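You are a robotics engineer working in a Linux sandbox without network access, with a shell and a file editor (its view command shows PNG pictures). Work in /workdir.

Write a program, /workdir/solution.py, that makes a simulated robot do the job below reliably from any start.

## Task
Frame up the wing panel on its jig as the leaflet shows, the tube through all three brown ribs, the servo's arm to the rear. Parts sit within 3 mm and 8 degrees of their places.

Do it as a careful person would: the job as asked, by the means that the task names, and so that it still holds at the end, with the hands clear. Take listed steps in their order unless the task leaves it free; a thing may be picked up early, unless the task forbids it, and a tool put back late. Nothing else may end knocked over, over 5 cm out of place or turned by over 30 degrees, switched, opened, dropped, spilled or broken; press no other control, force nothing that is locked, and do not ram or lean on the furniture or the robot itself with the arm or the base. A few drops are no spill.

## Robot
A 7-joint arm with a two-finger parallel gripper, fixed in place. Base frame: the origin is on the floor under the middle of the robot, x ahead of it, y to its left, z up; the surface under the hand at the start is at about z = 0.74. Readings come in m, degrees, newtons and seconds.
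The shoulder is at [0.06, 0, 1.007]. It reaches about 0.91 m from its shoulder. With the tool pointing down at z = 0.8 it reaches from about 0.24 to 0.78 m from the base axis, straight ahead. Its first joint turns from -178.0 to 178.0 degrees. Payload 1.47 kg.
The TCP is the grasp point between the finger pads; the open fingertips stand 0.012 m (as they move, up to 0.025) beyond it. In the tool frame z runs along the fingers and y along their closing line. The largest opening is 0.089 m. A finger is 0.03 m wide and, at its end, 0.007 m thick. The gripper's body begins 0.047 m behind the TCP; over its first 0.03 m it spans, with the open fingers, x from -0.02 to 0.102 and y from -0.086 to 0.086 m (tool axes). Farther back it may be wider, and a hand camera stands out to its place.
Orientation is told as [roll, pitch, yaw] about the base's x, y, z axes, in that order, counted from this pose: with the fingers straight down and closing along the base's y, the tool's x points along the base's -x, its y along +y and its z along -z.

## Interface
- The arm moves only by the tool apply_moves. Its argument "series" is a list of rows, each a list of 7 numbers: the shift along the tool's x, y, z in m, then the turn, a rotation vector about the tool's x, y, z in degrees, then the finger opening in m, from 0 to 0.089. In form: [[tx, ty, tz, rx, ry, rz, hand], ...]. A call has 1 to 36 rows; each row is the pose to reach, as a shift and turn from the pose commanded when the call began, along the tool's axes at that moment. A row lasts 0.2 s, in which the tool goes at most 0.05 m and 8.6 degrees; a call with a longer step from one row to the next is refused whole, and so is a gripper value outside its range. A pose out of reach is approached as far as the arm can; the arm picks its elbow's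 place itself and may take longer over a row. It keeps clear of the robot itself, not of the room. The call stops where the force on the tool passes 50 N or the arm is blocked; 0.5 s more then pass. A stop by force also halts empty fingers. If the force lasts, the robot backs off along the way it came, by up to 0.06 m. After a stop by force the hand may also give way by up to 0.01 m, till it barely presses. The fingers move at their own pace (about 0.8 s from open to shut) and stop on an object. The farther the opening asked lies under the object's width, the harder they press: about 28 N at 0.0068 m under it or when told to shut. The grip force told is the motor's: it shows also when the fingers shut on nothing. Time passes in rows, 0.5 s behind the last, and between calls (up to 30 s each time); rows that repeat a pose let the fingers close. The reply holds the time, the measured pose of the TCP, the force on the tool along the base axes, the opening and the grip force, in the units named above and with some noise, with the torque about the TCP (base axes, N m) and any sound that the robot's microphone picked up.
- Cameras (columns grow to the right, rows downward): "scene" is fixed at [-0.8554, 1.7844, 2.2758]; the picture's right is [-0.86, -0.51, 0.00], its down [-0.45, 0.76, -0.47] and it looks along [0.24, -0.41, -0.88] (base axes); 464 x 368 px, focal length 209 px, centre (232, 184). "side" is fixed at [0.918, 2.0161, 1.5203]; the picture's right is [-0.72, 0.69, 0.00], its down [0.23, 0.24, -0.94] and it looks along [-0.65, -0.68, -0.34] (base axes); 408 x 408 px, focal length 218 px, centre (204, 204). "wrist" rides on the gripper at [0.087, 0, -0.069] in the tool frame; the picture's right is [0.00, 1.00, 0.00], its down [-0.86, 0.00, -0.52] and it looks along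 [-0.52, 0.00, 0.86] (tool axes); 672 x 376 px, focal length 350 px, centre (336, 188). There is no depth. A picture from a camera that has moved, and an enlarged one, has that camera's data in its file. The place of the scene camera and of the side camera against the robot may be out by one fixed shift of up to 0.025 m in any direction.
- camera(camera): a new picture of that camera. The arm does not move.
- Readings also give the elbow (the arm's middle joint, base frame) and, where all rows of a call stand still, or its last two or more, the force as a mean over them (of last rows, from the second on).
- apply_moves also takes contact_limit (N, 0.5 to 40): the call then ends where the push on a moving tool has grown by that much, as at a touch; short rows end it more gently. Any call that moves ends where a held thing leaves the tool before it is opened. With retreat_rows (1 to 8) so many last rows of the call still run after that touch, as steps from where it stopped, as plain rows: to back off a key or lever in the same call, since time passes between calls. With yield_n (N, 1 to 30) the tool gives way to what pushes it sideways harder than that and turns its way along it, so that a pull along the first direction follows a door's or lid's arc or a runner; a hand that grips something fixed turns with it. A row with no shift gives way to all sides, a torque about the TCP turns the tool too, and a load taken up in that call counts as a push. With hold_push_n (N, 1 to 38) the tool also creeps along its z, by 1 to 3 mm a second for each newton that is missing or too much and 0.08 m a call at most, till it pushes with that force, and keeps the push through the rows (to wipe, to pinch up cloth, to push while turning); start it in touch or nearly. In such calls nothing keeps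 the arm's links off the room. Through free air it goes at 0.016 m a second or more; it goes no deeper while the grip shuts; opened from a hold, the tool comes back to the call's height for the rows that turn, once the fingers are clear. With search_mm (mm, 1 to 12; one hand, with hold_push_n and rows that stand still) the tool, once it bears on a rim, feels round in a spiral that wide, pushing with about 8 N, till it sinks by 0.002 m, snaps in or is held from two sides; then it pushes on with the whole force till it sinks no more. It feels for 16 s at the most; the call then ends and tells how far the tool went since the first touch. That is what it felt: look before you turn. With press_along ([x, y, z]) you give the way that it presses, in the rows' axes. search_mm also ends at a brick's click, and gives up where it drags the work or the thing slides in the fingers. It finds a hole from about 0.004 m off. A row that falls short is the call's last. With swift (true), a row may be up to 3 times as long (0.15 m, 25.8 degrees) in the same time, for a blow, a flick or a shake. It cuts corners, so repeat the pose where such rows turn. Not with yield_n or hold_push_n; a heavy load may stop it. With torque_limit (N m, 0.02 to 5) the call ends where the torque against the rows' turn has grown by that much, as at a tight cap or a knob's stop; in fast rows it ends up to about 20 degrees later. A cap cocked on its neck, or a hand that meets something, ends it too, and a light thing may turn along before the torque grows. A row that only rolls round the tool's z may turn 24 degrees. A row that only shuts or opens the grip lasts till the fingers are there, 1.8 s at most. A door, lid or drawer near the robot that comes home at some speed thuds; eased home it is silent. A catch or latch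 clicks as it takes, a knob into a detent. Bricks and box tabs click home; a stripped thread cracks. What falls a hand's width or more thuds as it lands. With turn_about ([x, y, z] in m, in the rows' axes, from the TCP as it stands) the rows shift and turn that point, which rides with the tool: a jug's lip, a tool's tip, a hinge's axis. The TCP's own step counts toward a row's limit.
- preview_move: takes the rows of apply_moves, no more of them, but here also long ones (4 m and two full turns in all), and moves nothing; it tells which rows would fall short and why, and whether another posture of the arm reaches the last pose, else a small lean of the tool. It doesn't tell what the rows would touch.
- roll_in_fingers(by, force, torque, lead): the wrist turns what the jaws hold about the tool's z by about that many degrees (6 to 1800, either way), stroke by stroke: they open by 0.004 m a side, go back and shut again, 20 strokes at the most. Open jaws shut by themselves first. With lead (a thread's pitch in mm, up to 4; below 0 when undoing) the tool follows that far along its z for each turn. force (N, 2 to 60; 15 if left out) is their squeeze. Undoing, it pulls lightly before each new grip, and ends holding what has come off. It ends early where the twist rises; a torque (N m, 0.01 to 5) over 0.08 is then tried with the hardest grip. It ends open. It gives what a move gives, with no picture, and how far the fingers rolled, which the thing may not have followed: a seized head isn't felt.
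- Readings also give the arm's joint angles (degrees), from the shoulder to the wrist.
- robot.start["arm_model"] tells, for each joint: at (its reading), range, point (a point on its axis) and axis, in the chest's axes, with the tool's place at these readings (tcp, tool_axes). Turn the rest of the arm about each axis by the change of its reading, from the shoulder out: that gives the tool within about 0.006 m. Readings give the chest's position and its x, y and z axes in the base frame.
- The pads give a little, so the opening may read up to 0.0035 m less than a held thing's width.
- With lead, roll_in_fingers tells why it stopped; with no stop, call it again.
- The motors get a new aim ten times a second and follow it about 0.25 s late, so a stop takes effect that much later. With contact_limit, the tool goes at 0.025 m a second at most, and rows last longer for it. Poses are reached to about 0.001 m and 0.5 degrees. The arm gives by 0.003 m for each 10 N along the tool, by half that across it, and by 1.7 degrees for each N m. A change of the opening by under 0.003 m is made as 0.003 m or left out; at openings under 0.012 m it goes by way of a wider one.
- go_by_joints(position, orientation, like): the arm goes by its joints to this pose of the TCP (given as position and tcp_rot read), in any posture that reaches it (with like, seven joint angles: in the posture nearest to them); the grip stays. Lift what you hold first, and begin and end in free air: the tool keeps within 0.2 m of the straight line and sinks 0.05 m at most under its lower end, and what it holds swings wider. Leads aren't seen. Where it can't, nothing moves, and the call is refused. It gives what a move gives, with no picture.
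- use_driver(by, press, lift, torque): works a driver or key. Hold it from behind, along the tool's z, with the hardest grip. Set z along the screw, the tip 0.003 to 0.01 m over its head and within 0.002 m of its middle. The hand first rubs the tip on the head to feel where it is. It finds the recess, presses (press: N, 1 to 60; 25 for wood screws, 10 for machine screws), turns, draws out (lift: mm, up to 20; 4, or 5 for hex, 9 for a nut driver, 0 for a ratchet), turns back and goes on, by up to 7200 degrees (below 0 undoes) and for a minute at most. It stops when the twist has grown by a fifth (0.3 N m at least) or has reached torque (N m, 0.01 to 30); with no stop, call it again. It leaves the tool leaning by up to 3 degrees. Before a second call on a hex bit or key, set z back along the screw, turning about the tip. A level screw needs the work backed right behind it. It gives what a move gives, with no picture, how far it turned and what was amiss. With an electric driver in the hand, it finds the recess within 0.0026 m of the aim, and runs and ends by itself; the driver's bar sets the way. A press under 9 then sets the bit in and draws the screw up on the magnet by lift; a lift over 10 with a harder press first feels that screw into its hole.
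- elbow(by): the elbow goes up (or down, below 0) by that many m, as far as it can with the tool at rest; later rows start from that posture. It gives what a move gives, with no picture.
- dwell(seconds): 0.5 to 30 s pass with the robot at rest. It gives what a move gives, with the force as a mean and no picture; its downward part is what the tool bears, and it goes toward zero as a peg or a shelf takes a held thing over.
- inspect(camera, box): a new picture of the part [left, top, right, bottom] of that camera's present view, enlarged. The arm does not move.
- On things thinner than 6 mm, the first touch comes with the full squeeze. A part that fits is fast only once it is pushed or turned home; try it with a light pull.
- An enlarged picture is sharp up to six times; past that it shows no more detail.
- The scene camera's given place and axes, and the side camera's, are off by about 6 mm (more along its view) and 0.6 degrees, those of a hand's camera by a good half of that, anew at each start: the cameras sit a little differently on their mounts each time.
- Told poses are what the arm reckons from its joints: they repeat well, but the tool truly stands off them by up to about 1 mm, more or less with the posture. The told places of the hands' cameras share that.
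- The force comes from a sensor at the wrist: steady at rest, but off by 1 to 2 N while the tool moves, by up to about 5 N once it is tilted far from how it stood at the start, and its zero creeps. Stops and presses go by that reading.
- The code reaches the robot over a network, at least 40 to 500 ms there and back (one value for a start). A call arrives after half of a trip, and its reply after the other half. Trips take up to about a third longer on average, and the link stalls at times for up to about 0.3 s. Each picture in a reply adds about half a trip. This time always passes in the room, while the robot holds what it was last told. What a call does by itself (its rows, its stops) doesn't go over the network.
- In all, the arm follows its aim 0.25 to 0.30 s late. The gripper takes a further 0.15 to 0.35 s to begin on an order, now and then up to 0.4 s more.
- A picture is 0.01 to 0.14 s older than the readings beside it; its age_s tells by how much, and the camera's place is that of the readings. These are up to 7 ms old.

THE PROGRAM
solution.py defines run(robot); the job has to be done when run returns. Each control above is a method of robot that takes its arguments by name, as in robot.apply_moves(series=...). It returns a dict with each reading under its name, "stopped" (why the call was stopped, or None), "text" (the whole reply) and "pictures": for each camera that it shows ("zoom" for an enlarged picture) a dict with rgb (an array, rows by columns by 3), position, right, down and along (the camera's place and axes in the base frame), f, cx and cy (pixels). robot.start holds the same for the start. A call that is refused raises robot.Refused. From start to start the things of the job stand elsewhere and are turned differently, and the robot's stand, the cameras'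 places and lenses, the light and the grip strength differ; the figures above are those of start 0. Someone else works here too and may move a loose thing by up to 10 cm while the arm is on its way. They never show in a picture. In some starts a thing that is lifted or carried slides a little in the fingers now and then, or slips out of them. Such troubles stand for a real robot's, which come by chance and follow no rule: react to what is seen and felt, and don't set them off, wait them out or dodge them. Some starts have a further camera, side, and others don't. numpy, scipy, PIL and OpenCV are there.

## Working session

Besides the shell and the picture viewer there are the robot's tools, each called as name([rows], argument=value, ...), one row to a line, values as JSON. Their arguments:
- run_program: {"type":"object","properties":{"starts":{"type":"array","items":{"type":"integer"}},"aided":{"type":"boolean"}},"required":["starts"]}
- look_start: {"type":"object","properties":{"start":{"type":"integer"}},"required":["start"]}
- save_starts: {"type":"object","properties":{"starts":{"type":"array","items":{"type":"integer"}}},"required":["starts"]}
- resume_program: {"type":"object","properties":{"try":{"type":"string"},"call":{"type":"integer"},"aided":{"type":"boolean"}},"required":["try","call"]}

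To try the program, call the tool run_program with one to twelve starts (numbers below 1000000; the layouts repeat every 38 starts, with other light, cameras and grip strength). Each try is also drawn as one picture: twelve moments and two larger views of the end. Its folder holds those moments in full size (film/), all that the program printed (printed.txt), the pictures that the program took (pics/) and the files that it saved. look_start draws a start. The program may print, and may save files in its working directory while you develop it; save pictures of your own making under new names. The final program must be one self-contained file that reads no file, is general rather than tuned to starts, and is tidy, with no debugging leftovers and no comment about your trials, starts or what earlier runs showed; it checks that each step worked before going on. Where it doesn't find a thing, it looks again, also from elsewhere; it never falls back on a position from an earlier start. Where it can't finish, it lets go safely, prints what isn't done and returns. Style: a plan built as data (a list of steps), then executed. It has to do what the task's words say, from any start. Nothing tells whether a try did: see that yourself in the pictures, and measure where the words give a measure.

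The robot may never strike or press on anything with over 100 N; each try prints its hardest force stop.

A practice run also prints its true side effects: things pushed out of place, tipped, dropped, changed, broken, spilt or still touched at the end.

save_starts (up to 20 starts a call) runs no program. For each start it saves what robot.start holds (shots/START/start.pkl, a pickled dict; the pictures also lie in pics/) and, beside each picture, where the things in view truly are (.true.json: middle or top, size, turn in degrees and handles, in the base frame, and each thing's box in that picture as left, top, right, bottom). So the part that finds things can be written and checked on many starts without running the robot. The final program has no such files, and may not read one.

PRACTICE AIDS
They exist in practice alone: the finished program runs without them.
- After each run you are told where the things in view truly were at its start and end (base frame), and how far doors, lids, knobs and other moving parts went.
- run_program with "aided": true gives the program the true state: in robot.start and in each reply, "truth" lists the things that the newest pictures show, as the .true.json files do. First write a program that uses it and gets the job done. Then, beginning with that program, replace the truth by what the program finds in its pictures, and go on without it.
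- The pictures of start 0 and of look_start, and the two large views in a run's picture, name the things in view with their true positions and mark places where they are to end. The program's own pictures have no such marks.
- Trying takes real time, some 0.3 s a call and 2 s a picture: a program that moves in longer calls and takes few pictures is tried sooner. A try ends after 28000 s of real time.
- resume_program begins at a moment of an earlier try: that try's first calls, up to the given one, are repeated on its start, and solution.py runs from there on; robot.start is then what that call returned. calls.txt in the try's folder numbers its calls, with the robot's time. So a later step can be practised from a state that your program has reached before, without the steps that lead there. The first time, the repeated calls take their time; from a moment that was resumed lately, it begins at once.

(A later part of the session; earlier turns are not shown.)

```bash
cd /workdir/dev; cat src/30_vision.py src/40_arm.py
```

```text
# ---------------------------------------------------------------- pictures

JIG_BLUE = np.array([88, 123, 168])
PAINTS = {  # per paint: a measure that is higher on it than round it, the least step at its edge, its least value
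    "wood": (lambda r, g, b: (r - b + 0.3 * (r - 90).clip(0)) / (r + b + 10), 0.12, 0.07),
    "yellow": (lambda r, g, b: np.clip((r - b) / (r + b + 10), 0.2, 1), 0.12, 0.5),
    "orange": (lambda r, g, b: (r - g) / (r + g + 10), 0.1, 0.18),
    "black": (lambda r, g, b: -np.log(np.sqrt((r - g) ** 2 + (g - b) ** 2) + 15), 0.25, -3.4),
    "white": (lambda r, g, b: np.log((2 * np.minimum(r, b) - np.maximum(r, b)).clip(0) + 30), 0.25, 4.8),
    "blue": (lambda r, g, b: (b - np.maximum(r, g)) / (b + np.maximum(r, g) + 10), 0.07, 0.05),
    "line": (lambda r, g, b: np.log(r + g + b + 30), 0.03, None),
    "shade": (lambda r, g, b: np.log(r + g + b + 30), 0.08, None),
}


class View:
    """A picture of the hand camera, with the place of the camera and of what hides things from it."""

    def __init__(self, picture, balance, mounting):
        self.rgb = cv2.GaussianBlur(picture["rgb"].astype(np.float32), (0, 0), 0.6) * np.float32(balance)
        self.f, self.centre = picture["f"], np.array([picture["cx"], picture["cy"]]) - 0.5
        axes = Rotation.from_matrix(np.transpose([picture[k] for k in ("right", "down", "along")]))
        self.told = frame(axes.as_matrix(), np.array(picture["position"]) * 1000)
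        self.pose = self.told @ mounting
        self.screens = []  # (solid, pose) of the fingers

    def channel(self, paint):
        return PAINTS[paint][0](*cv2.split(self.rgb))

    def shows(self, paint):
        return self.channel(paint) > PAINTS[paint][2]

    def covered(self, solids):
        """The mask of the pixels on or next to these (solid, pose)."""
        mask = np.zeros(self.rgb.shape[:2], np.uint8)
        for solid, pose in solids:
            for piece in solid.hull.pieces:
                cv2.fillConvexPoly(mask, cv2.convexHull(np.int32(self.pixels(piece, pose).round().clip(-9999, 9999))), 1)
        return cv2.dilate(mask, np.ones((5, 5))) > 0

    def pixels(self, points, pose=np.eye(4)):
        """Where points given in the frame pose show; those behind the camera fall far outside."""
        seen = apply(inv(self.pose) @ pose, points)
        return seen[..., :2] / np.maximum(seen[..., 2:], 1e-3) * self.f + self.centre

    def inside(self, pixels, margin=0):
        return ((pixels > margin) & (pixels < np.array(self.rgb.shape[1::-1]) - 1 - margin)).all(-1)

    def ground(self, pixels, height):
        """The points at that height which show at these pixels."""
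        rays = np.c_[(pixels - self.centre) / self.f, np.ones(len(pixels))] @ self.pose[:3, :3].T
        return self.pose[:3, 3] + rays * ((height - self.pose[2, 3]) / np.minimum(rays[:, 2], -1e-3))[:, None]

    def hit(self, solid, pose, points, swell=0.0):
        back = inv(pose)
        return solid.hit(apply(back, self.pose[:3, 3]), apply(back, points), swell)

    def clear(self, points, screens, swell=0.8):
        """Which points are in the picture and hidden neither by the fingers nor by these screens."""
        free = self.inside(self.pixels(points), 3)
        for solid, pose in [*self.screens, *screens]:
            free[free] = self.hit(solid, pose, points[free], swell) > 1
        return free

    def trace(self, paint, pose, points, along, out, reach):
        """Looks across each point's edge, reach to either side, for the paint's border or a thin line."""
        spots = self.pixels(points, pose)
        tangent = unit(self.pixels(points + 0.1 * along, pose) - spots)
        normal = tangent[:, ::-1] * (-1, 1)
        if out is not None:
            normal *= np.sign(((self.pixels(points + 0.1 * out, pose) - spots) * normal).sum(1))[:, None]
        scale = self.f / apply(inv(self.pose) @ pose, points)[:, 2]
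        span = max(reach * np.median(scale), 1.5)
        steps = np.arange(-np.ceil(span) - 4, np.ceil(span) + 4.1, 0.5)
        grid = np.float32(spots[:, None] + normal[:, None] * steps[:, None])
        colours = np.mean([cv2.remap(self.rgb, grid + np.float32(k * tangent[:, None]), None, cv2.INTER_CUBIC,
                                     borderMode=cv2.BORDER_REPLICATE) for k in (-1, 0, 1)], 0).clip(0)
        profile = PAINTS[paint][0](*np.moveaxis(colours, 2, 0))
        before, middle, after = profile[:, :-12], profile[:, 6:-6], profile[:, 12:]
        if out is None:
            answer, strength = middle - (before + after) / 2, middle - np.maximum(before, after)
            merit = answer
        else:
            answer, strength = norm(colours[:, 4:-8] - colours[:, 8:-4], axis=2), before - after
            strength = abs(strength) if paint == "shade" else strength
            merit = np.sqrt(answer) * strength
        steps = steps[7:-7]
        left, peak, right = answer[:, :-2], answer[:, 1:-1], answer[:, 2:]
        good = (peak >= left) & (peak > right) & (strength[:, 1:-1] > PAINTS[paint][1])
        best = np.arange(len(points)), np.argmax(good * merit[:, 1:-1] * np.exp(-(steps / span) ** 2), 1)
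        bend = np.minimum(left[best] - 2 * peak[best] + right[best], -1e-9)
        shift = steps[best[1]] + np.clip(0.25 * (left[best] - right[best]) / bend, -0.5, 0.5)
        found = good[best]
        return Match(self, points[found], (spots + normal * shift[:, None])[found], normal[found], scale[found],
                     len(points))


@dataclass
class Match:
    """Points of a model and the edges found for them in one view."""
    view: View
    points: np.ndarray
    spots: np.ndarray
    normals: np.ndarray
    scales: np.ndarray
    sought: int

    def misses(self, pose):
        return ((self.view.pixels(self.points, pose) - self.spots) * self.normals).sum(1) / self.scales


def solve(misses, spread, start, width):
    """The step that makes the misses small, outliers aside, where it is expected within spread of zero."""
    step, stiffness = start.copy(), np.diag(1 / np.square(spread))
    for _ in range(5):
        miss = misses(step)
        slopes = np.transpose([(misses(step + 0.01 * nudge) - miss) / 0.01 for nudge in np.eye(len(step))])
        weighted = slopes.T / (1 + (miss / width) ** 2) / 0.3 ** 2
        step -= np.linalg.solve(weighted @ slopes + stiffness, weighted @ miss + stiffness @ step)
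    return step


@dataclass
class Fit:
    """A fitted pose, the share of the model's visible points that lie on an edge there, and their number."""
    pose: np.ndarray
    share: float
    count: int
    matches: list

    @property
    def worth(self):
        return self.count * self.share ** 2


def fit(match, guess, spread, reaches, pivot=np.eye(4)):
    """Moves a model from guess onto the edges that match(pose, reach) finds; spread is in pivot's axes."""
    def posed(step):
        return guess @ pivot @ twist(step) @ inv(pivot)

    step = np.zeros(6)
    for reach in reaches:
        matches = match(posed(step), reach)
        if sum(len(m.points) for m in matches) < 8:
            return Fit(guess, 0.0, 0, [])
        step = solve(lambda s: np.concatenate([m.misses(posed(s)) for m in matches]), spread, step, reach / 2.5)
    count = sum(np.sum(abs(m.misses(posed(step))) < 0.45) for m in matches)
    return Fit(posed(step), count / sum(m.sought for m in matches), int(count), matches)


def fit_shape(views, shape, guess, spread, reaches, others, pivot=np.eye(4)):
    """Fits a part by its edges. others are the (solid, pose) of all that may hide it or blend with it."""
    def trace(view, pose, reach, coat, paint, points, along, out):
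        beside = apply(pose, points + 0.5 * out)
        free = view.clear(beside, []) & view.clear(apply(pose, points - 0.5 * out), [])
        for other, place in [*others, *[(other, pose) for other in shape.coats if other is not coat]]:
            depth = view.hit(other.hull, place, beside[free], 0.3)
            free[free] = np.isinf(depth) if other.paint == paint else depth > 0.985
        return [view.trace(paint, pose, points[free], along[free], out[free], reach)] if free.any() else []

    def match(pose, reach):
        matches = []
        for view, coat in product(views, shape.coats):
            eye = apply(inv(pose), view.pose[:3, 3])
            matches += trace(view, pose, reach, coat, coat.paint, *coat.outline(eye))
            if coat.paint == "yellow":
                matches += trace(view, pose, reach, coat, "shade", *coat.creases(eye))
        return matches

    return fit(match, guess, spread, reaches, pivot)


def slack(shape, shift, roll):
    """The spread of a part's pose whose ends may be off by shift."""
    turn = np.degrees(2 * shift / shape.size[0])
    return np.array([shift, shift, shift, roll, turn, turn])


def fit_jig(views, guess, others=(), rough=0):
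    """Fits the jig by its printed lines and the borders of its blue. It may be rough mm off."""
    screens = [(shape.hull, place) for shape, place in others if shape not in FIXTURES]

    def matcher(paint, points, along, out=None):
        def match(pose, reach):
            seen = [view.clear(apply(pose, points), [*screens, (JIG_FITTINGS, pose)]) for view in views]
            return [view.trace(paint, pose, points[free], along[free], None if out is None else out[free], reach)
                    for view, free in zip(views, seen) if free.any()]
        return match

    borders, lines = matcher("blue", *JIG_BORDERS), matcher("line", *JIG_LINES)
    if rough:
        guess = fit(borders, guess, (rough, rough, rough, 0.3, 0.3, 2), (rough, rough / 2, 2, 1.5)).pose
        return fit(lines, guess, (3, 3, 3, 1, 1, 1), (1.5, 1, 0.7, 0.7))
    return fit(lambda *place: lines(*place) + borders(*place), guess, (1, 1, 0.7, 0.05, 0.05, 0.2), (3, 1.5, 1, 0.7))


def blobs(mask):
    """The pixels of each connected patch of a mask, the largest first."""
    count, labels, stats, _ = cv2.connectedComponentsWithStats(np.uint8(mask))
    for label in sorted(range(1, count), key=lambda k: -stats[k, cv2.CC_STAT_AREA]):
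        yield np.argwhere(labels == label)[:, ::-1]


def rectangle(points):
    """The middle, length, width and heading of the smallest rectangle round some points."""
    middle, (a, b), angle = cv2.minAreaRect(np.float32(points[:, :2]))
    return np.array(middle), max(a, b), min(a, b), angle + 90 * (b > a)


def spot_jig(view, height):
    """The rough pose of the jig if the largest blue patch is all of it, and that patch's middle."""
    blue = view.shows("blue")
    patch = next(blobs(cv2.morphologyEx(np.uint8(blue), cv2.MORPH_CLOSE, np.ones((7, 7)))), ())
    if len(patch) < 1500:
        return None, None
    middle, length, width, angle = rectangle(view.ground(patch, height))
    if abs(length - 380) > 30 or abs(width - 200) > 20:
        return None, middle
    poses = [at(*middle, height, angle + turn) for turn in (90, -90)]
    bays = [np.clip(view.pixels([0, -60, 0], pose).astype(int), 0, np.array(blue.shape[::-1]) - 1) for pose in poses]
    return poses[np.argmax([view.channel("wood")[row, column] for column, row in bays])], middle


def clues(view, paint, jig, others):
    """The pixels of a paint that nothing known accounts for, and for each pixel how well a part would fit there."""
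    x, y, _ = apply(inv(jig), view.ground(np.argwhere(view.rgb[..., 0] > -1)[:, ::-1], jig[2, 3] + MAT)).T
    off_mat = np.maximum(abs(x + 22) - 178, abs(y) - 400).reshape(view.rgb.shape[:2])
    blind = (off_mat > (-2 if paint == "wood" else 50)) | view.covered(
        [*view.screens, *[(other, place) for other, place in others if other.paint == paint]])
    mask = cv2.morphologyEx(np.uint8(view.shows(paint) & ~blind), cv2.MORPH_OPEN, np.ones((3, 3)))
    nearness = 1 / (1 + cv2.distanceTransform(1 - mask, cv2.DIST_L2, 3) / 3)
    blind |= view.covered([(other, place) for other, place in others if other not in FIXTURES])
    return mask, np.pad(np.maximum(nearness, 0.3 * blind)[1:-1, 1:-1], 1, constant_values=0.3)


def lengthwise(views, shape, pose, jig, others):
    """The least shift along itself by which a long part covers as much of its paint and as little else as it can."""
    half, xs = int(shape.size[0] / 2), np.arange(-400, 401)
    ridge = np.outer(xs, (1, 0, 0)) + (0, 0, shape.size[2] - 1)
    votes = np.zeros(len(xs))
    for view in views:
        _, nearness = clues(view, shape.paint, jig, others)
        columns, rows = np.int32(view.pixels(ridge, pose).round().clip(0, np.array(nearness.shape[::-1]) - 1)).T
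        votes += np.select([nearness[rows, columns] > 0.55, abs(nearness[rows, columns] - 0.3) > 1e-4], [1, -1])
    scores, shifts = np.convolve(np.sign(votes), np.ones(2 * half + 1), "valid"), xs[half:-half]
    return shifts[np.argmax(scores - 0.1 * abs(shifts))]


def hunt(views, shape, jig, others):
    """Rough poses for a part that may lie anyhow in these views: random throws that climb onto its paint."""
    dice = np.random.default_rng(0)
    coats = [(*coat.skin(90 if coat is shape else 20, dice), [clues(view, coat.paint, jig, others) for view in views])
             for coat in shape.coats[:2]]
    patches = [(view, patch) for view, (mask, _) in zip(views, coats[0][2]) for patch in blobs(mask) if len(patch) > 40]

    def merit(turns, middles):
        total = 0
        for points, normals, maps in coats:
            places = (points - shape.middle) @ turns.transpose(0, 2, 1) + middles[:, None]
            for view, (_, nearness) in zip(views, maps):
                columns, rows = np.int32(view.pixels(places).round().clip(0, np.array(nearness.shape[::-1]) - 1)).T
                facing = np.einsum("ki,nji,nj->kn", normals, turns, view.pose[:3, 3] - middles).clip(1)
                total += (nearness[rows, columns] * facing).sum(0) / facing.sum(0)
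            total -= 0.3 * (jig[2, 3] + TABLE_TOP - 2 - places[..., 2].min(1)).clip(0)
        return total

    def throw(roll):
        view, patch = patches[dice.integers(len(patches))]
        a, b = view.ground(dice.choice(patch, 2), jig[2, 3] + dice.uniform(TABLE_TOP, 30))
        pose = at(*a, np.degrees(np.arctan2(*(b - a)[1::-1])), 0, roll)
        return pose[:3, :3], apply(pose, shape.middle - dice.choice(coats[0][0]))

    poses = []
    for roll in (0, 90, -90) if patches else ():
        turns, middles = map(np.array, zip(*[throw(roll) for _ in range(2000)]))
        merits = merit(turns, middles)
        for count in (150, 40, 12):
            keep = np.argsort(-merits)[:count]
            turns, middles, merits = turns[keep], middles[keep], merits[keep]
            for _ in range(40):
                steps = dice.normal(size=(count, 6)) * slack(shape, 4, 12) * (shape.size[0] / 30, 1, 1, 1, 1, 1)
                steps *= 10 ** dice.uniform(-1, 0, (count, 1))
                tried = (turns @ Rotation.from_rotvec(steps[:, 3:], degrees=True).as_matrix(),
                         middles + np.einsum("nij,nj->ni", turns, steps[:, :3]))
                gained = merit(*tried)
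                better = gained > merits
                turns[better], middles[better], merits[better] = tried[0][better], tried[1][better], gained[better]
        poses += [frame(turns[k], middles[k]) @ at(yaw=flip) @ at(*-shape.middle)
                  for k in np.argsort(-merits)[:6:2] for flip in (0, 180)]
    return poses
# ---------------------------------------------------------------- the arm and its camera

OPEN, SHUT = 89.0, 0.0
WRIST = (0, 0, -247)  # in the tool's frame
SHOULDER_REACH = 628  # how far from the shoulder the wrist's bend may go with the elbow still bent


class Arm:
    """Moves of the tool, in the base frame. Each starts from the measured pose."""

    def __init__(self, robot):
        self.robot, self.opening, self.zero = robot, OPEN, np.zeros(6)
        self.read(robot.start)
        self.shoulder = (np.array(robot.start["arm_model"]["point"][1]) + robot.start["chest position"]) * 1000

    def read(self, reply):
        self.reply = reply
        roll, pitch, yaw = reply["tcp_rot"]
        self.pose = at(*np.array(reply["position"]) * 1000, yaw, pitch, roll) @ at(pitch=180)
        self.width = reply["grip_width"] * 1000
        self.load = np.r_[reply.get("mean force") or reply["contact_force"], reply["moment"]]

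    def order(self, control, **arguments):
        try:
            self.read(control(**arguments))
        except self.robot.Refused as refusal:
            raise Trouble(f"the robot refused ({refusal})")

    def tare(self):
        self.zero = self.load

    def push(self):
        """The force on the tool."""
        return (self.load - self.zero)[:3]

    def rows(self, steps, **options):
        """Runs steps (shift and rotation vector, in the tool's axes). Tells whether nothing stopped them."""
        series = [[*map(float, step[:3] / 1000), *map(float, step[3:]), self.opening / 1000] for step in steps]
        self.order(self.robot.apply_moves, series=series, **options)
        if self.opening == SHUT and self.width < 1.2:
            raise Trouble("it is not between the fingers")
        return not self.reply["stopped"]

    def move(self, goal, pace=35.0, turn=7.0, rest=1, **options):
        """Goes straight to goal, by pace mm or turn degrees a row. Tells whether it got there."""
        while True:
            start, way = self.pose, gap(self.pose, goal)
            count = int(max(norm(way[:3]) / pace, norm(way[3:]) / turn)) + 1
            steps = [way * k / count for k in range(1, min(count, 32) + 1)]
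            if not self.rows(steps + steps[-1:] * rest, **options):
                return False
            if norm(gap(start @ twist(steps[-1]), self.pose)[:3]) > 10:
                return False
            if count <= 32:
                return True

    def go(self, goal, **options):
        """A move through free air."""
        if not self.move(goal, **options):
            raise Trouble(f"the arm did not get through ({self.reply['stopped'] or 'out of reach'})")

    def rise(self, by, **options):
        self.go(at(z=by) @ self.pose, **options)

    def travel(self, goal, **options):
        """A longer move, with the wrist turning the way round that its last joint allows."""
        turn = self.bearing(goal) - self.bearing(self.pose) + self.reply["joint angles"][6] - self.wrist_turn(goal)
        if abs(turn) > 120:
            halfway = at(*(self.pose[:3, 3] + goal[:3, 3]) / 2, turn / 2)
            self.go(halfway @ frame(self.pose[:3, :3], 0), rest=0, **options)
        self.go(goal, **options)

    def nudge(self, shift):
        """Shifts the tool's aim a little, in the base's axes, and lets the force settle."""
        if not self.rows([np.r_[shift @ self.pose[:3, :3], 0, 0, 0]] * 3):
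            raise Trouble(f"the arm was stopped ({self.reply['stopped']})")

    def relax(self):
        """Gives way to what pushes the tool, till it barely does."""
        for _ in range(6):
            if norm(self.push()) > 2.5:
                self.nudge(self.push() * (0.3, 0.3, 0.45))

    def grip(self, opening):
        self.opening = float(opening)
        self.rows(np.zeros((1, 6)))

    def wait(self):
        self.order(self.robot.dwell, seconds=0.5)

    def reaches(self, pose):
        """Whether the tool can take this pose without stretching the arm out."""
        arm = apply(pose, WRIST) - self.shoulder
        along = arm @ pose[:3, 2]
        return np.hypot(along, norm(arm - along * pose[:3, 2]) - 76) < SHOULDER_REACH

    def within_reach(self, pose):
        """This pose, with the wrist leaning towards the shoulder as far as it has to."""
        hinge = at(*pose[:3, 3], yaw=self.bearing(pose))
        poses = [hinge @ at(pitch=-lean) @ inv(hinge) @ pose for lean in range(40)]
        return next(filter(self.reaches, poses), pose)

    def bearing(self, pose):
        x, y, _ = apply(pose, WRIST) - self.shoulder
        return np.degrees(np.arctan2(y, x))

    def wrist_turn(self, pose):
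        """The last joint's angle at this pose, if the elbow stands upright."""
        return wrap(self.bearing(pose) - heading(pose))

    def swing(self, goal):
        """Goes to goal by the joints, into the posture with the elbow upright. High over the table only."""
        roll, pitch, yaw = Rotation.from_matrix((goal @ at(pitch=180))[:3, :3]).as_euler("xyz", degrees=True)
        like = [self.bearing(goal), 10, 0, 110, 0, 60, np.clip(self.wrist_turn(goal), -170, 170)]
        self.order(self.robot.go_by_joints, position=[float(v) for v in goal[:3, 3] / 1000],
                   orientation=[float(roll), float(pitch), float(yaw)], like=[float(v) for v in like])
        if self.reply["stopped"]:
            raise Trouble(f"the arm was stopped ({self.reply['stopped']})")
        self.wait()


class Eye:
    """The hand camera, and how it really sits on the hand."""

    def __init__(self, arm):
        self.arm, self.balance, self.mounting = arm, np.ones(3), np.eye(4)
        self.seat = inv(arm.pose) @ View(arm.robot.start["pictures"]["wrist"], self.balance, self.mounting).told

    def view(self, picture):
        view = View(picture, self.balance, self.mounting)
        view.tool = view.told @ inv(self.seat)
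        view.screens = [(fingers(self.arm.width), view.tool)]
        return view

    def look(self):
        return self.view(self.arm.robot.camera(camera="wrist")["pictures"]["wrist"])

    def stance(self, target, distance, yaw, pitch=0.0, above=8.0):
        """The tool's pose from which target shows that far away, that many degrees over the picture's middle."""
        tool = at(yaw=yaw, pitch=pitch) @ DOWN
        camera = tool @ self.seat @ self.mounting @ at(roll=above)
        return at(*(np.asarray(target) - apply(camera, (0, 0, distance)))) @ tool
```

```bash
cd /workdir/dev; cat build.sh; cat dbg.py; cat t8.py; cat trace.py; cat off.py; cat g1.py; ls; ls ../runs | tail -15
```

```text
#!/bin/bash
# build.sh [tail]
cd /workdir/dev; cat src/*.py > main.py
if [ -n "$1" ]; then cat main.py "$@" > ../solution.py; else cp main.py ../solution.py; fi
python3 -m py_compile ../solution.py && echo built


import pickle,time
np.set_printoptions(precision=2,suppress=True,linewidth=190)
def sh(T): return gap(np.eye(4),T)
def overlay(name,view,found=None,shapes=()):
    im=np.clip(view.rgb,0,255).astype(np.uint8)[...,::-1].copy();k=2
    im=cv2.resize(im,None,fx=k,fy=k,interpolation=cv2.INTER_CUBIC)
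    def dot(p,c):
        for x,y in p:
            if abs(x)<5000 and abs(y)<5000: cv2.circle(im,(int(round((x+.5)*k-.5)),int(round((y+.5)*k-.5))),1,c,-1)
    for shape,pose in shapes:
        pts=shape.outline(apply(inv(pose),view.pose[:3,3]))[0]
        dot(view.pixels(pts,pose),(255,0,255))
    if found:
        for m in found.matches:
            if m.view is view:
                ok=abs(m.misses(found.pose))<.45
                dot(m.spots[ok],(0,255,0));dot(m.spots[~ok],(0,0,255))
    cv2.imwrite(name+'.jpg',im,[1,88])
def truth(reply,name,near):
    best=None
    for t in (reply.get('truth') or []) if not isinstance(reply.get('truth'),dict) else reply['truth'].get('things',[]):
        if name in t['name']:
            d=norm(np.array(t['centre'])*1000-near)
            if best is None or d<best[0]: best=(d,t)
def test(robot):
    mode={0.4136:0,0.3823:1,0.3737:2}.get(round(robot.start['position'][0],4))
    if mode is None: return run0(robot)
    global TRIES;TRIES=3
    plan=make_plan()
    b=Builder(robot,[a[0] for _,_,a in plan if a])
    b.find_jig();b.calibrate();b.sort_ribs()
    def topple(p,spot,side):
        b.take(p,b.locate(p))
        b.carry(p,b.jig@spot)
        b.arm.move(b.jig@at(z=25)@spot@at(roll=side*35)@inv(b.held),pace=5,turn=4)
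        b.arm.move(b.jig@at(z=9)@spot@at(roll=side*35)@inv(b.held),pace=3)
        b.arm.grip(50);b.lying[p]=spot;b.held=None;b.arm.move(at(z=40)@b.arm.pose)
        print('toppled',p.name,side,sh(spot))
    steps=[a for _,_,a in plan if a]
    for k,(p,put) in enumerate(steps[:5]):
        if k==0: topple(p,*[(at(2,19,0,-110),-1),(at(0,-10,0,-50),1),(at(7,-10,0,-78),1)][mode])
        if k==2: topple(p,*[(at(-150,-110,MAT,126),1),(at(-4,60,16,10),1),(at(-170,-20,MAT,-90),1)][mode])
        if k==3 and mode!=1: topple(p,*[(at(-4,60,16,-10),-1),None,(at(-4,20,16,0),-1)][mode])
        if k==4: break
        try: b.install(p,put)
        except Trouble as t: print('FAILED',p.name,t);break
    b.withdraw()


import sys,traceback
LAST={};CAP=3000
def jp(T):
    T=inv(LAST['b'].jig)@T;return np.r_[T[:3,3],Rotation.from_matrix(T[:3,:3]).as_euler('xyz',degrees=True)]
def instrument(robot,save=False):
    def wrapc(f):
        def g(**k):
            r=f(**k);LAST['r']=r;LAST['n']=LAST.get('n',0)+1;return r
        return g
    robot.camera=wrapc(robot.camera)
    G=globals()
    fs=G['fit_shape'];fj=G['fit_jig']
    def caller():
        f=sys._getframe(2)
        while f.f_code.co_name.startswith('<'): f=f.f_back
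        return f.f_code.co_name
    def fit_shape(views,shape,guess,*a,**k):
        f=fs(views,shape,guess,*a,**k);who=caller()
        if who=='search':
            if f.share>.4: print(f'   fit[{who}] {f.share:.2f} {f.count}',jp(f.pose))
        else:
            print(f'   fit[{who}] n{LAST["n"]} {f.share:.2f} {f.count}',gap(guess,f.pose),tr(shape,f.pose))
            if save or f.share<.62:
                for i,v in enumerate(views): overlay(f"v{LAST['n']:03d}_{who}_{i}",v,f,[(shape,f.pose)])
        return f
    def fit_jig(views,guess,*a,**k):
        f=fj(views,guess,*a,**k);who=caller()
        if who=='sight': print(f'   jig[{who}] {f.share:.2f} {f.count}',gap(guess,f.pose))
        return f
    G['fit_shape']=fit_shape;G['fit_jig']=fit_jig
    rows=Arm.rows
    def rows2(self,steps,**o):
        ok=False
        if time.time()-LAST['t0']>CAP: raise SystemError('time cap')
        try:
            ok=rows(self,steps,**o)
            return ok
        finally:
            if (not ok or sys._getframe(1).f_code.co_name=='nudge' or o) and LAST['b'].jig is not None:
                B=LAST['b'];T=self.pose@at(z=finger_length(self.width)) if B.held is None else self.pose@B.held
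                print('   ','tips' if B.held is None else 'part','c' if o else ' ',jp(T)[:3],'F',self.load-self.zero,'w %.1f'%self.width,(self.reply['stopped'] or '')[:60])
    Arm.rows=rows2
    def spy(name,after):
        f=getattr(Builder,name)
        def g(self,*a,**k):
            r=f(self,*a,**k);after(self,r,*a);return r
        setattr(Builder,name,g)
    init=Builder.__init__
    def init2(self,*a):
        LAST['b']=self;init(self,*a)
    Builder.__init__=init2
    spy('calibrate',lambda b,r:print('JIG',sh(b.jig),sh(b.eye.mounting),b.eye.balance))
    spy('sort_ribs',lambda b,r:print('BROWN',[b.lying[p][:2,3] for p in b.lying if 'brown' in p.name]))
    spy('locate',lambda b,r,p:print('   AT %s t %.0f err %.1f'%(p.name,b.arm.reply['time'],b.error(p)),jp(b.jig@b.lying[p]),gap(b.place_of(p),b.lying[p]) if b.error(p)<8 else ''))
    spy('grasp',lambda b,r,*a:print('   GRASP',a[0].holds[r[0]][:3,3],'yaw %.0f'%heading(a[0].holds[r[0]]),r[1:]))
    spy('sink',lambda b,r,*a:print('   SINK %.1f'%r))
    spy('rub',lambda b,r,*a:print('   RUB',r))
    spy('install',lambda b,r,p,_:print('DONE',p.name,'t %.0f'%b.arm.reply['time'],'real %.0f'%(time.time()-LAST['t0'])))
    LAST['t0']=time.time()
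def tr(shape,pose):
    nm={id(RIB):'rib',id(TALL_SPAR):'tall',id(LOW_SPAR):'low',id(TOP_SPAR):'top spar',id(LEADING_EDGE):'leading',id(TRAILING_EDGE):'trailing',id(TUBE):'tube',id(MOUNT):'mount',id(SERVO):'wing servo'}[id(shape)]
    c=np.vstack([x.corners for x in shape.coats]);mid=apply(pose,(c.min(0)+c.max(0))/2)
    t=truth(LAST['r'],nm,mid)
    return '' if not t else f"T-m {(np.array(t['centre'])*1000-mid).round(1)} yaw {t['yaw']} tilt {t['tilt']}"
class Tee:
    def __init__(s): s.f=open('log.txt','w',buffering=1);s.line=''
    def write(s,t):
        s.f.write(t);s.line+=t
        if s.line.endswith('\n'):
            if not s.line.startswith((' ','DONE','JIG','BROWN')): sys.__stdout__.write(s.line)
            s.line=''
    def flush(s): pass
run0=run
def run(robot):
    sys.stdout=Tee();instrument(robot)
    try: (globals().get('test') or run0)(robot)
    except Exception: print(traceback.format_exc())
    sys.stdout=sys.__stdout__
import json,glob,os,sys
from PIL import Image
exec(open('/workdir/dev/main.py').read());exec(open('/workdir/dev/dbg.py').read())
def pics(run,cam='wrist'):
    return sorted(glob.glob(f'/workdir/runs/{run}/pics/*_{cam}.png'),key=lambda f:int(os.path.basename(f).split('_')[0]))
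def load(f):
    d=json.load(open(f[:-4]+'.json'));d['rgb']=np.array(Image.open(f).convert('RGB'));return d
import re
class Off:
    def __init__(s,run):
        s.run=run;s.files=pics(run)
        l=[l for l in open(f'/workdir/runs/{run}/log.txt') if l.startswith('JIG')][0]
        n=np.array([float(x) for x in re.findall(r'-?\d+\.?\d*',l)])
        s.jig,s.mounting,s.balance=twist(n[:6]),twist(n[6:12]),n[12:]
        s.seat=frame(Rotation.from_matrix(np.transpose([(0,1,0),(-0.857,0,-0.515),(-0.515,0,0.857)])).as_matrix(),(87,0,-69))
    def view(s,n,width=14):
        v=View(load(s.files[n]),s.balance,s.mounting);v.tool=v.told@inv(s.seat);v.screens=[(fingers(width),v.tool)];return v
def built(jig,upto):
    parts=[a[0] for _,_,a in make_plan() if a]
    o=[(f,jig) for f in FIXTURES]
    for p in parts:
        if p.name==upto: break
        o+=[(c,jig@(p.place if p.base is None else p.base.place@p.place)) for c in p.shape.coats]
    return o
exec(open('/workdir/dev/off.py').read())
o=Off('028_start201');vs=[o.view(n,12.5) for n in (125,126)]
oth=built(o.jig,'servo mount')
f=fit_shape(vs,MOUNT,o.jig@at(-1,-60.5),slack(MOUNT,2.5,4),(4,2,1,.7),oth,at(*MOUNT.middle))
j=fit_jig(vs,o.jig,[*oth,(MOUNT,f.pose)])
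print(f.share,f.count,sh(inv(o.jig)@f.pose),sh(inv(o.jig)@j.pose),j.share,j.count)
for i,v in enumerate(vs): overlay(f'/tmp/o{i}',v,f)
ims=[]
for i,v in enumerate(vs):
    c=(v.pixels((0,0,5),f.pose)*2).astype(int);im=Image.open(f'/tmp/o{i}.jpg').crop((c[0]-150,c[1]-190,c[0]+150,c[1]+190)).resize((600,760));ims.append(im)
W=Image.new('RGB',(1200,760));[W.paste(im,(600*i,0)) for i,im in enumerate(ims)];W.save('/tmp/a.png')
Tm.pkl
Ts.pkl
a1.py
a2.py
a3.py
a4.py
b1.py
b2.py
b3.py
base.py
build.sh
c1.py
c2.py
cal0.pkl
d1.py
d2.py
dbg.py
e1.py
e2.py
e3.py
f1.py
four.py
g1.py
kin.py
leaf.png
leaf_s.png
m1.png
m2.png
main.py
mont.py
obs.pkl
off.py
pfit.py
sp.py
src
src_v1
src_v2
src_v3
st.py
t1.py
t2.py
t3.py
t4.py
t5.py
t6.py
t7.py
t8.py
trace.py
vis0.py
027_start4
027_start5
027_start6
028_start0
028_start10
028_start105
028_start108
028_start111
028_start200
028_start201
028_start41
028_start55
028_start6
028_start8
028_start99
```

```bash
cd /workdir; for s in 0 6 10; do echo "=== $s"; grep -v -E '^\s+(part|tips)   ' runs/028_start$s/log.txt | cut -c1-200 | head -120; done
```

```text
=== 0
JIG [518.76 -90.62 761.38   0.01   0.11  -0.  ] [ 0.76  2.2  -5.04  0.02  0.03  0.08] [0.92 1.   1.09]
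BROWN [array([-109.,  227.]), array([ 56., 301.]), array([-109.,  338.])]
   fit[measure] n16 0.95 698 [-0.05  0.39  0.18 -0.   -0.03  0.03] 
   AT tall spar t 52 err 226.9 [ -20.08 -226.11  -11.37   -0.14    0.01   -0.  ] 
   GRASP [-20.   0.   3.] yaw 0 (0, 14)
   fit[take] n17 1.00 468 [ 0.   -0.21  0.01 -0.02  0.01 -0.05] 
    tips c [ -40.17 -225.61   -3.21] F [ 0.2   0.1  -0.1  -0.02  0.03 -0.01] w 14.1 
    tips c [ -39.98 -225.73   -9.91] F [ 0.1   0.2   0.1  -0.04  0.01 -0.01] w 14.1 
toppled tall spar -1 [   2.   19.    0.   -0.   -0. -110.]
   fit[measure] n21 0.44 191 [ 2.32  8.11  7.1  37.25 -0.62  2.29] 
   fit[search] 0.93 1619 [   0.91   -9.75    4.21  101.24    0.08 -108.35]
   fit[search] 0.93 1620 [   0.98   -9.55    4.16  101.07    0.07 -108.35]
   fit[search] 0.90 1580 [   0.71   -9.32   -1.5    71.88    0.01 -108.35]
   fit[search] 0.95 1638 [   9.32   15.14    1.49   89.83    0.04 -108.35]
   fit[search] 0.95 1619 [   9.17   15.14    4.23  101.21    0.06 -108.35]
   fit[search] 0.95 1619 [   9.17   15.16    4.23  101.21    0.06 -108.35]
   fit[measure] n29 0.95 504 [ 0.17 -0.66  0.08 -9.73  0.05 -0.16] 
   AT tall spar t 110 err 41.9 [   9.36   14.69    1.26   80.08    0.25 -108.29] 
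   GRASP [-20.   -4.5   8. ] yaw 0 (0, np.float64(27.0))
   fit[take] n30 0.98 308 [ 0.    0.01 -0.1  -0.    0.   -0.  ] 
    tips c [ 9.11 36.51  4.  ] F [ 0.1  -0.2  -0.1   0.04  0.01  0.01] w 26.9 
    tips c [ 8.6  35.33 -0.1 ] F [-0.3  -0.4   3.9   0.   -0.02  0.  ] w 26.9 
    part c [ -20.02 -218.05    2.18] F [ 0.18  0.03 -0.13 -0.03  0.05  0.  ] w 16.0 
   SINK -3.2
    tips c [ -39.82 -225.63  -11.87] F [-0.05  0.04  0.32  0.01  0.01  0.  ] w 19.2 stopped in row 5: the force on the tool changed by as much a
    tips c [ -39.82 -215.67  -11.36] F [-0.44 -1.73 -0.08 -0.04  0.    0.  ] w 18.9 
    tips c [ -40.22 -222.13  -11.27] F [ 0.05  0.24  0.05 -0.04  0.01  0.  ] w 19.2 
    tips c [ -39.43 -216.67  -10.86] F [-0.05 -0.61 -0.21  0.   -0.01 -0.01] w 18.9 
   fit[measure] n34 0.61 264 [  0.83  -4.35   8.03 -22.02  -0.15   0.01] 
   AT tall spar t 164 err 219.0 [ -19.16 -221.32   -3.33  -22.18   -0.09   -0.06] 
   GRASP [-20.   0.   3.] yaw 0 (0, 14)
   fit[take] n35 0.58 278 [ 0.    0.18  0.07 -0.    0.01 -0.02] 
    tips c [ -39.14 -217.24    3.96] F [ 0.1   0.2   0.2  -0.01  0.02 -0.01] w 13.6 
    tips c [ -38.88 -220.02   -2.11] F [-0.1   0.2   0.3  -0.01 -0.01  0.  ] w 13.6 
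tall spar: it is not between the fingers
   fit[measure] n39 0.60 280 [-0.18  4.98 -1.98 -6.54  0.05  0.15] 
   AT tall spar t 184 err 214.8 [ -19.47 -217.81   -7.01  -28.66    0.08   -0.01] 
   fit[measure] n47 0.62 287 [ 0.58 -0.22 -0.06 -3.59 -0.09 -0.14] 
   GRASP [20.  0.  3.] yaw 0 (0, 8)
   fit[take] n48 0.55 270 [ 0.   -0.64 -0.4  -0.   -0.07  0.12] 
    tips c [   1.56 -213.68    0.37] F [ 0.3  -0.1  -0.1  -0.01  0.04 -0.03] w 8.0 
    tips c [   0.46 -215.48   -1.03] F [-0.2   0.    0.3  -0.01  0.02 -0.01] w 8.0 stopped in row 5: the force on the tool changed by as much a
tall spar: the fingers met something on the way down
   fit[measure] n52 0.61 288 [ 0.32  0.79 -0.54  0.04 -0.12  0.05] 
   AT tall spar t 220 err 214.5 [ -19.11 -218.03   -6.8   -32.54   -0.08   -0.11] 
   fit[measure] n60 0.60 287 [0.95 0.15 0.19 0.14 0.02 0.1 ] 
   GRASP [-60.   0.   3.] yaw 0 (0, 8)
   fit[take] n61 0.47 270 [-0.   -0.69 -0.44 -0.01  0.03 -0.04] 
    tips c [ -78.76 -213.25    0.09] F [-0.2   0.3  -0.2  -0.05 -0.02  0.01] w 8.0 
    tips c [ -79.27 -215.25   -2.21] F [-0.2   0.8   1.2  -0.01 -0.02 -0.01] w 8.0 stopped in row 5: the force on the tool changed by as much a
tall spar: the fingers met something on the way down
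   fit[measure] n65 0.61 290 [-0.07  0.45 -0.11  0.2  -0.17 -0.04] 
   AT tall spar t 256 err 214.5 [ -19.49 -218.01   -6.9   -32.16   -0.11   -0.03] 
FAILED tall spar it does not sit in its place
=== 6
JIG [ 570.22 -141.53  761.58   -0.04    0.07    0.07] [-0.98 -1.14  0.53 -0.13  0.1  -0.07] [0.94 0.99 1.07]
BROWN [array([-109.,  227.]), array([ 56., 301.]), array([-109.,  338.])]
   fit[measure] n16 0.96 674 [-0.09  0.18 -0.33 -0.1  -0.03  0.04] 
   AT tall spar t 70 err 226.9 [ -19.91 -226.03  -11.65   -0.13   -0.01   -0.  ] 
   GRASP [-20.   0.   3.] yaw 0 (0, 14)
   fit[take] n17 1.00 455 [ 0.   -0.01  0.01 -0.05  0.   -0.03] 
    tips c [ -40.17 -226.26   -4.16] F [ 0.1   0.4   0.   -0.07  0.01 -0.01] w 13.6 
    tips c [ -40.58 -225.51  -10.36] F [-0.1  -0.1   0.    0.01 -0.04 -0.01] w 13.6 
toppled tall spar 1 [  0. -10.   0.   0.   0. -50.]
   fit[measure] n21 0.47 246 [ 3.65  1.41  2.16 34.28 -0.17 -0.37] 
   fit[search] 0.81 1251 [-10.97   6.19  -2.04  66.95  -0.12 -50.36]
   fit[search] 0.81 1178 [-15.05  11.24  -2.03  67.75  -0.04 -50.36]
   fit[search] 0.80 1159 [-16.43  12.83  -2.09  67.29  -0.06 -50.36]
   fit[search] 0.92 1515 [-41.54  19.22   1.   -77.18  -0.04 -50.36]
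   fit[search] 0.85 1445 [-19.91  -6.97   1.68 -91.43  -0.07 -50.38]
   fit[search] 0.91 1380 [  3.18 -10.08   4.91 102.61  -0.07 -50.36]
   fit[search] 0.81 1279 [-14.    10.97   0.92  85.56   0.06 -50.44]
   fit[search] 0.81 1220 [-14.15  10.07  -2.04  67.24  -0.11 -50.36]
   fit[search] 0.81 1291 [-14.57  11.64   0.88  85.32   0.06 -50.43]
   fit[measure] n29 0.74 465 [ 3.81  0.99 -0.32 -0.27  0.06  0.09] 
   AT tall spar t 139 err 32.1 [-39.2   16.31   0.37 -77.51   0.1  -50.39] 
   GRASP [-20.    4.5   8. ] yaw 0 (0, np.float64(27.0))
   fit[take] n30 0.99 296 [ 0.   -0.    0.18  0.   -0.03 -0.  ] 
    tips c [-45.17  36.51   3.28] F [-0.1  -0.1   0.    0.01 -0.02 -0.01] w 27.2 
    tips c [-45.6   37.42  -0.12] F [-0.7  -0.1   0.5  -0.01 -0.05 -0.01] w 27.2 stopped in row 5: the force on the tool changed by as much a
    part c [ -19.7  -233.77    2.75] F [-0.06 -0.09 -0.11 -0.01 -0.02  0.  ] w 16.0 
   SINK -3.5
    tips c [ -39.73 -225.61  -12.11] F [-0.46  0.12  0.33  0.02 -0.04  0.  ] w 18.7 stopped in row 6: the force on the tool changed by as much a
    tips c [ -40.34 -235.87  -11.22] F [ 0.06  1.48 -0.2   0.1  -0.05  0.  ] w 18.7 
    tips c [ -39.39 -228.81  -11.53] F [-0.15 -0.33 -0.02  0.   -0.03  0.03] w 19.7 
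    tips c [ -39.74 -234.81  -12.12] F [-0.28  0.14  0.25  0.   -0.04  0.  ] w 19.0 
   fit[measure] n34 0.49 228 [-0.09  4.16  5.27 42.36 -0.65  2.88] 
   fit[search] 0.83 792 [   7.51 -232.93  -15.44   44.28   -1.7     2.38]
   fit[search] 0.77 860 [ -11.56 -229.74   -7.95   78.84   -1.73    2.38]
   fit[search] 0.83 926 [ -36.81 -247.06   -8.71  -78.98   -1.71    2.4 ]
   fit[search] 0.78 874 [ -20.47 -230.11   -8.21   78.9    -1.73    2.38]
   fit[search] 0.83 932 [ -69.16 -248.42   -9.67  -78.97   -1.71    2.4 ]
   fit[search] 0.83 927 [ -70.24 -248.47   -9.7   -79.04   -1.71    2.41]
   fit[search] 0.77 864 [  -0.04 -229.26   -7.59   78.94   -1.73    2.38]
   fit[search] 0.77 864 [   0.17 -229.25   -7.58   78.93   -1.73    2.38]
   fit[search] 0.78 874 [   1.84 -229.18   -7.53   78.89   -1.73    2.38]
   fit[measure] n42 0.70 322 [ 0.41 -0.69  0.19  0.27  0.03  0.07] 
   AT tall spar t 240 err 243.0 [ -68.49 -248.15   -8.6   -78.64   -1.54    2.4 ] 
tall spar: it has fallen over
   fit[measure] n46 0.72 332 [ 0.21  1.26 -0.17 -0.19 -0.01 -0.11] 
   AT tall spar t 256 err 243.1 [ -67.82 -248.34   -8.88  -78.91   -1.54    2.38] 
   fit[measure] n54 0.87 367 [ 2.01 -0.27 -0.16 -0.38  0.05 -0.01] 
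   fit[measure] n54 0.80 360 [ 2.25  1.18 -0.24  0.62 -0.03  0.05] 
   GRASP [20.   4.5  8. ] yaw 0 (0, np.float64(27.0))
   fit[take] n55 0.99 306 [ 0.   -0.    0.31  0.   -0.06  0.  ] 
    tips c [  46.39 -235.23   -3.39] F [0.2  0.2  0.2  0.   0.05 0.  ] w 27.2 
    tips c [  46.49 -235.18   -7.89] F [ 0.4   0.5   2.   -0.1   0.04 -0.01] w 27.2 
    part c [ -19.69 -233.79    2.16] F [ 0.05 -0.03 -0.19 -0.02  0.02  0.  ] w 16.0 
   SINK -3.6
    tips c [   0.32 -225.65  -11.97] F [-0.09  0.47  0.25 -0.07 -0.02  0.  ] w 19.0 stopped in row 5: the force on the tool changed by as much a
    tips c [  -0.3  -235.55  -11.07] F [0.19 0.65 0.06 0.   0.03 0.02] w 18.7 
    tips c [   0.61 -228.75  -11.87] F [-0.1   0.22 -0.01 -0.04 -0.04  0.  ] w 19.0 
    tips c [   0.41 -234.85  -11.57] F [-0.05  0.19  0.03 -0.03 -0.03  0.  ] w 18.7 
   fit[measure] n59 0.98 499 [ 0.31 -0.99 -0.23  0.22 -0.17  0.21] 
   AT tall spar t 344 err 237.4 [ -19.37 -236.46  -11.81    0.24   -0.13    0.16] 
   GRASP [-20.   0.   3.] yaw 0 (0, 14)
   fit[take] n60 0.98 506 [ 0.   -0.07  0.01  0.02  0.   -0.02] 
    tips c [ -40.08 -236.54   -3.68] F [-0.2   0.    0.2  -0.01 -0.04 -0.01] w 15.0 
    tips c [ -39.18 -236.33  -10.28] F [-0.3   0.   -0.1   0.   -0.05  0.  ] w 15.0 
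   fit[sight] n61 1.00 174 [ 0.   -0.76  0.    0.   -0.    0.06] 
   jig[sight] 0.92 363 [-0.06 -0.   -0.16  0.01  0.02  0.04]
    part c [-36.52  -0.09  14.1 ] F [ 0.27  0.36 -0.02 -0.07  0.02  0.01] w 2.7 
    part c [-35.88  -0.1   11.52] F [ 0.2   0.32 -0.28 -0.04  0.01  0.01] w 2.7 
   SINK 4.0
   RUB drops
   SINK -0.5
   fit[measure] n65 0.99 396 [-0.01 -0.26  0.33  0.18  0.04 -0.03] 
   AT tall spar t 427 err 0.7 [-36.07  -0.58   0.44   0.14   0.06 -90.01] [ 0.58 -0.07  0.44  0.14  0.06 -0.01]
DONE tall spar t 427 real 703
   fit[measure] n69 0.87 447 [-0.24 -0.4   0.79 11.77 -0.09 -0.02] 
   AT low spar t 440 err 267.7 [ -19.71 -260.79  -10.46   11.74   -0.03   -0.09] 
   GRASP [-20.   0.   3.] yaw 0 (0, 14)
   fit[take] n70 0.48 227 [ 0.01  0.38 -0.07 -0.01 -0.01 -0.04] 
    tips c [ -40.15 -261.95   -3.7 ] F [-0.1  -0.2   0.    0.05 -0.03  0.03] w 15.0 
    tips c [ -40.3  -259.95   -8.5 ] F [ 0.   -0.4  -0.3   0.08 -0.02  0.01] w 15.0 
   fit[sight] n71 1.00 204 [ 0.   -0.75  0.    0.   -0.    0.08] 
   jig[sight] 0.92 315 [-0.2   0.54 -0.39  0.01 -0.    0.03]
    part c [34.72  0.91 13.56] F [-0.28 -0.15 -0.23  0.08 -0.01  0.01] w 2.7 
    part c [33.34  0.52 11.66] F [-0.1  -0.01 -0.31  0.05  0.    0.01] w 2.7 
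   SINK 5.4
   RUB drops
   SINK 1.1
   fit[measure] n75 0.95 381 [-0.01  0.13  0.16  0.91  0.14 -0.02] 
   AT low spar t 523 err 0.4 [ 34.18  -0.24   0.23   0.83   0.17 -90.  ] [ 0.24  0.18  0.23  0.83  0.17 -0.01]
DONE low spar t 523 real 850
   fit[measure] n77 0.96 162 [-0.03  0.15  0.17 -0.03 -0.13  0.  ] 
   AT pale rib at -160 mm t 530 err 428.1 [ 56.31 263.69 -11.47   0.05  -0.1   -0.04] 
   GRASP [-8.  0.  8.] yaw 0 (0, 14)
   fit[take] n78 1.00 104 [ 0.31  0.11  0.01  0.    0.01 -0.  ] 
    tips c [ 48.71 264.4    1.98] F [ 0.3  -0.1  -0.3   0.02  0.07  0.  ] w 15.0 
    tips c [ 48.7  263.79  -4.52] F [ 0.2   0.1  -0.2  -0.01  0.05 -0.01] w 15.0 
toppled pale rib at -160 mm 1 [-4. 60. 16.  0.  0. 10.]
   fit[measure] n80 0.99 131 [-1.09  0.26 -2.17 19.91  2.92 -0.53] 
   AT pale rib at -160 mm t 564 err 215.9 [-4.82 59.54 13.9  19.92  3.04  9.96] 
   GRASP [3. 0. 8.] yaw 0 (0, 14)
   fit[take] n81 1.00 124 [ 0.38 -0.06  0.02  0.    0.04  0.13] 
    tips c [ 0.08 55.82 26.78] F [ 0.   -0.4  -0.2   0.06  0.02  0.02] w 14.3 
    tips c [-1.26 58.96 19.72] F [-0.4  -0.1  -0.3   0.01 -0.04 -0.03] w 14.3 
   fit[sight] n82 1.00 57 [ 0.   -0.83 -0.    0.    0.    0.19] 
   jig[sight] 0.97 302 [-0.48  0.5  -0.36  0.08 -0.04  0.  ]
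    part c [  -4.01 -159.56   18.53] F [ 0.17 -0.19 -0.06  0.02  0.08  0.  ] w 3.1 
    part c [  -4.38 -159.94   16.36] F [ 0.14 -0.06 -0.18  0.02  0.03  0.02] w 3.1 
   SINK 8.3
   RUB caught
   fit[measure] n84 0.94 120 [ 0.17 -1.58  6.98 -0.93  1.47 -0.07] 
   AT pale rib at -160 mm t 656 err 7.0 [  -3.54 -161.64    6.83   -0.85    1.46   -0.06] [ 0.46 -1.64  6.83 -0.85  1.46 -0.05]
   GRASP [3. 0. 8.] yaw 0 (0, 14)
   fit[take] n85 0.88 84 [ 0.21  0.2   0.   -0.01 -0.    0.01] 
    tips c [  -0.19 -160.67   19.83] F [ 0.2  -0.1   0.    0.    0.02  0.  ] w 15.0 
    tips c [  -1.77 -161.28   13.23] F [ 0.   -0.4   0.1   0.05 -0.01  0.  ] w 15.0 
    part c [  -4.33 -159.61    8.72] F [ 0.15 -0.11  0.    0.04  0.01 -0.01] w 3.1 
   SINK 7.4
   RUB caught
   fit[measure] n87 0.95 123 [-0.95 -1.67  5.33 -1.32  4.92  0.53] 
   AT pale rib at -160 mm t 730 err 5.5 [  -3.79 -160.67    5.4    -0.04    4.75    0.44] [ 0.21 -0.67  5.4  -0.05  4.75  0.44]
=== 10
JIG [569.79  58.36 761.38  -0.06   0.18  -0.02] [-2.58 -1.24  1.63 -0.19  0.02 -0.18] [0.93 0.99 1.09]
BROWN [array([-109.,  227.]), array([ 56., 301.]), array([-109.,  338.])]
   fit[measure] n16 0.96 664 [ 0.14  0.04 -0.47 -0.01 -0.11 -0.01] 
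   AT tall spar t 50 err 227.0 [ -19.73 -226.14  -11.79   -0.1    -0.1    -0.03] 
   GRASP [-20.   0.   3.] yaw 0 (0, 14)
   fit[take] n17 1.00 505 [ 0.   -0.    0.02 -0.    0.01 -0.  ] 
    tips c [ -39.33 -225.7    -4.31] F [ 0.    0.   -0.1   0.    0.01  0.01] w 13.7 
    tips c [ -39.86 -226.22  -10.32] F [-0.3   0.1   0.1  -0.03 -0.04  0.  ] w 13.7 
toppled tall spar 1 [  7. -10.   0.   0.   0. -78.]
   fit[measure] n21 0.55 207 [ 1.73  0.7   6.25 31.32 -1.63 -0.72] 
   AT tall spar t 85 err 42.2 [  8.07 -11.7    6.6   31.35  -1.37 -79.15] 
   GRASP [-20.   0.   3.] yaw 0 (0, 14)
   fit[take] n22 0.59 250 [ 0.    0.29 -0.17 -0.01  0.02  0.04] 
    tips c [ 0.78  6.37 13.32] F [-0.1  -0.6   0.7   0.07  0.    0.04] w 13.7 
    tips c [ 0.88  6.57 12.92] F [-0.4  -0.8   1.7   0.06  0.    0.03] w 13.7 stopped in row 3: the force on the tool changed by as much a
tall spar: the fingers met something on the way down
   fit[measure] n26 0.60 208 [-0.08  1.19 -0.48  3.15 -0.1  -0.31] 
   AT tall spar t 103 err 43.0 [  9.29 -11.5    7.04  34.5   -1.32 -79.46] 
   fit[measure] n34 0.64 222 [ 0.13  0.01  0.23 -0.63 -0.22  0.12] 
   GRASP [20.  0.  3.] yaw 0 (0, 14)
   fit[take] n35 0.59 252 [-0.   -0.25  0.16 -0.    0.03  0.04] 
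    tips c [  8.33 -31.41  14.8 ] F [ 0.    0.5   0.   -0.05 -0.03 -0.04] w 13.7 
    tips c [  8.98 -31.62  14.08] F [-0.2  -0.1   0.2  -0.01 -0.04 -0.02] w 13.7 stopped in row 4: the force on the tool changed by as much a
tall spar: the fingers met something on the way down
   fit[measure] n39 0.51 171 [ 0.7   0.63 -3.09 12.16 -2.17  1.51] 
   fit[search] 0.89 1111 [ -5.07  15.82  -9.05   7.87  -1.63 -80.78]
   fit[search] 0.83 1435 [ 10.67  -7.31   2.9   69.64  -1.71 -80.76]
   fit[search] 0.80 1360 [  9.97  -4.44   2.63  66.19  -1.67 -80.77]
   fit[search] 0.81 1361 [  8.88   2.27   2.44  66.23  -1.64 -80.78]
   fit[search] 0.44 544 [-10.96  32.76  -9.05  -4.68  -1.68 -80.76]
   fit[search] 0.91 1484 [  6.3   22.3    8.18 101.78  -1.6  -80.78]
   fit[search] 0.91 1488 [  6.34  22.01   8.18 101.76  -1.6  -80.78]
   fit[measure] n47 0.76 285 [-0.56  0.03 -0.28 -0.15 -0.01 -0.1 ] 
   AT tall spar t 162 err 40.8 [  6.54  22.49   8.64 101.62  -1.48 -80.78] 
   fit[measure] n55 0.76 278 [-0.52  0.36 -0.1   0.07  0.02  0.14] 
   fit[measure] n55 0.81 296 [-0.17  0.49 -0.36  0.01 -0.02 -0.16] 
   GRASP [60.   4.5  8. ] yaw 0 (0, np.float64(27.0))
   fit[take] n56 0.99 251 [0.   0.   0.4  0.   0.02 0.  ] 
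    tips c [ 11.84 -58.42   9.48] F [ 0.3  -0.4   0.3   0.06  0.04  0.01] w 26.9 
    tips c [ 12.28 -58.68   4.18] F [ 0.   -0.2   0.1   0.04  0.02  0.01] w 26.9 
    part c [ -19.85 -233.81    2.71] F [ 0.01 -0.19 -0.51  0.01  0.    0.  ] w 16.0 
   SINK -3.3
    tips c [  39.95 -226.08  -11.72] F [-0.08 -0.12  0.29  0.01 -0.03  0.01] w 19.1 stopped in row 4: the force on the tool changed by as much a
    tips c [  40.25 -235.38  -11.23] F [-0.13  0.66  0.35  0.01 -0.01  0.  ] w 19.1 
    tips c [  39.65 -229.38  -11.13] F [-0.02  0.06  0.27  0.   -0.03 -0.01] w 19.1 
    tips c [  39.65 -235.08  -10.83] F [-0.17  0.1   0.12  0.01 -0.01  0.  ] w 19.1 
   fit[measure] n60 0.54 244 [ 0.01  3.06  6.94 24.63 -0.31  0.05] 
   fit[search] 0.98 1089 [ -26.77 -246.11  -11.08  -63.63   -0.21    0.02]
   fit[search] 0.98 1088 [ -27.32 -246.1   -11.08  -63.61   -0.21    0.02]
   fit[search] 0.98 1088 [ -30.1  -246.11  -11.09  -63.61   -0.21    0.02]
   fit[search] 0.98 1086 [ -54.93 -246.11  -11.17  -63.62   -0.22    0.02]
   fit[search] 0.97 1082 [ -58.35 -246.12  -11.19  -63.65   -0.21    0.02]
   fit[search] 0.94 1098 [  -0.87 -231.8    -3.98  116.34   -0.19    0.03]
   fit[search] 0.98 1090 [ -26.78 -246.11  -11.08  -63.63   -0.21    0.02]
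   fit[search] 0.98 1085 [ -29.42 -246.11  -11.09  -63.63   -0.21    0.02]
   fit[search] 0.98 1094 [ -25.42 -246.11  -11.07  -63.64   -0.22    0.02]
   fit[measure] n68 0.82 383 [ 0.01 -0.36  0.35  0.48  0.13  0.16] 
   AT tall spar t 254 err 239.6 [ -25.42 -246.1   -10.31  -63.15    0.04   -0.06] 
tall spar: it has fallen over
   fit[measure] n72 0.84 397 [-0.51  0.29 -0.05  0.02 -0.07  0.08] 
   AT tall spar t 264 err 239.7 [ -25.88 -246.15  -10.23  -63.16    0.15    0.03] 
FAILED tall spar it does not sit in its place
```

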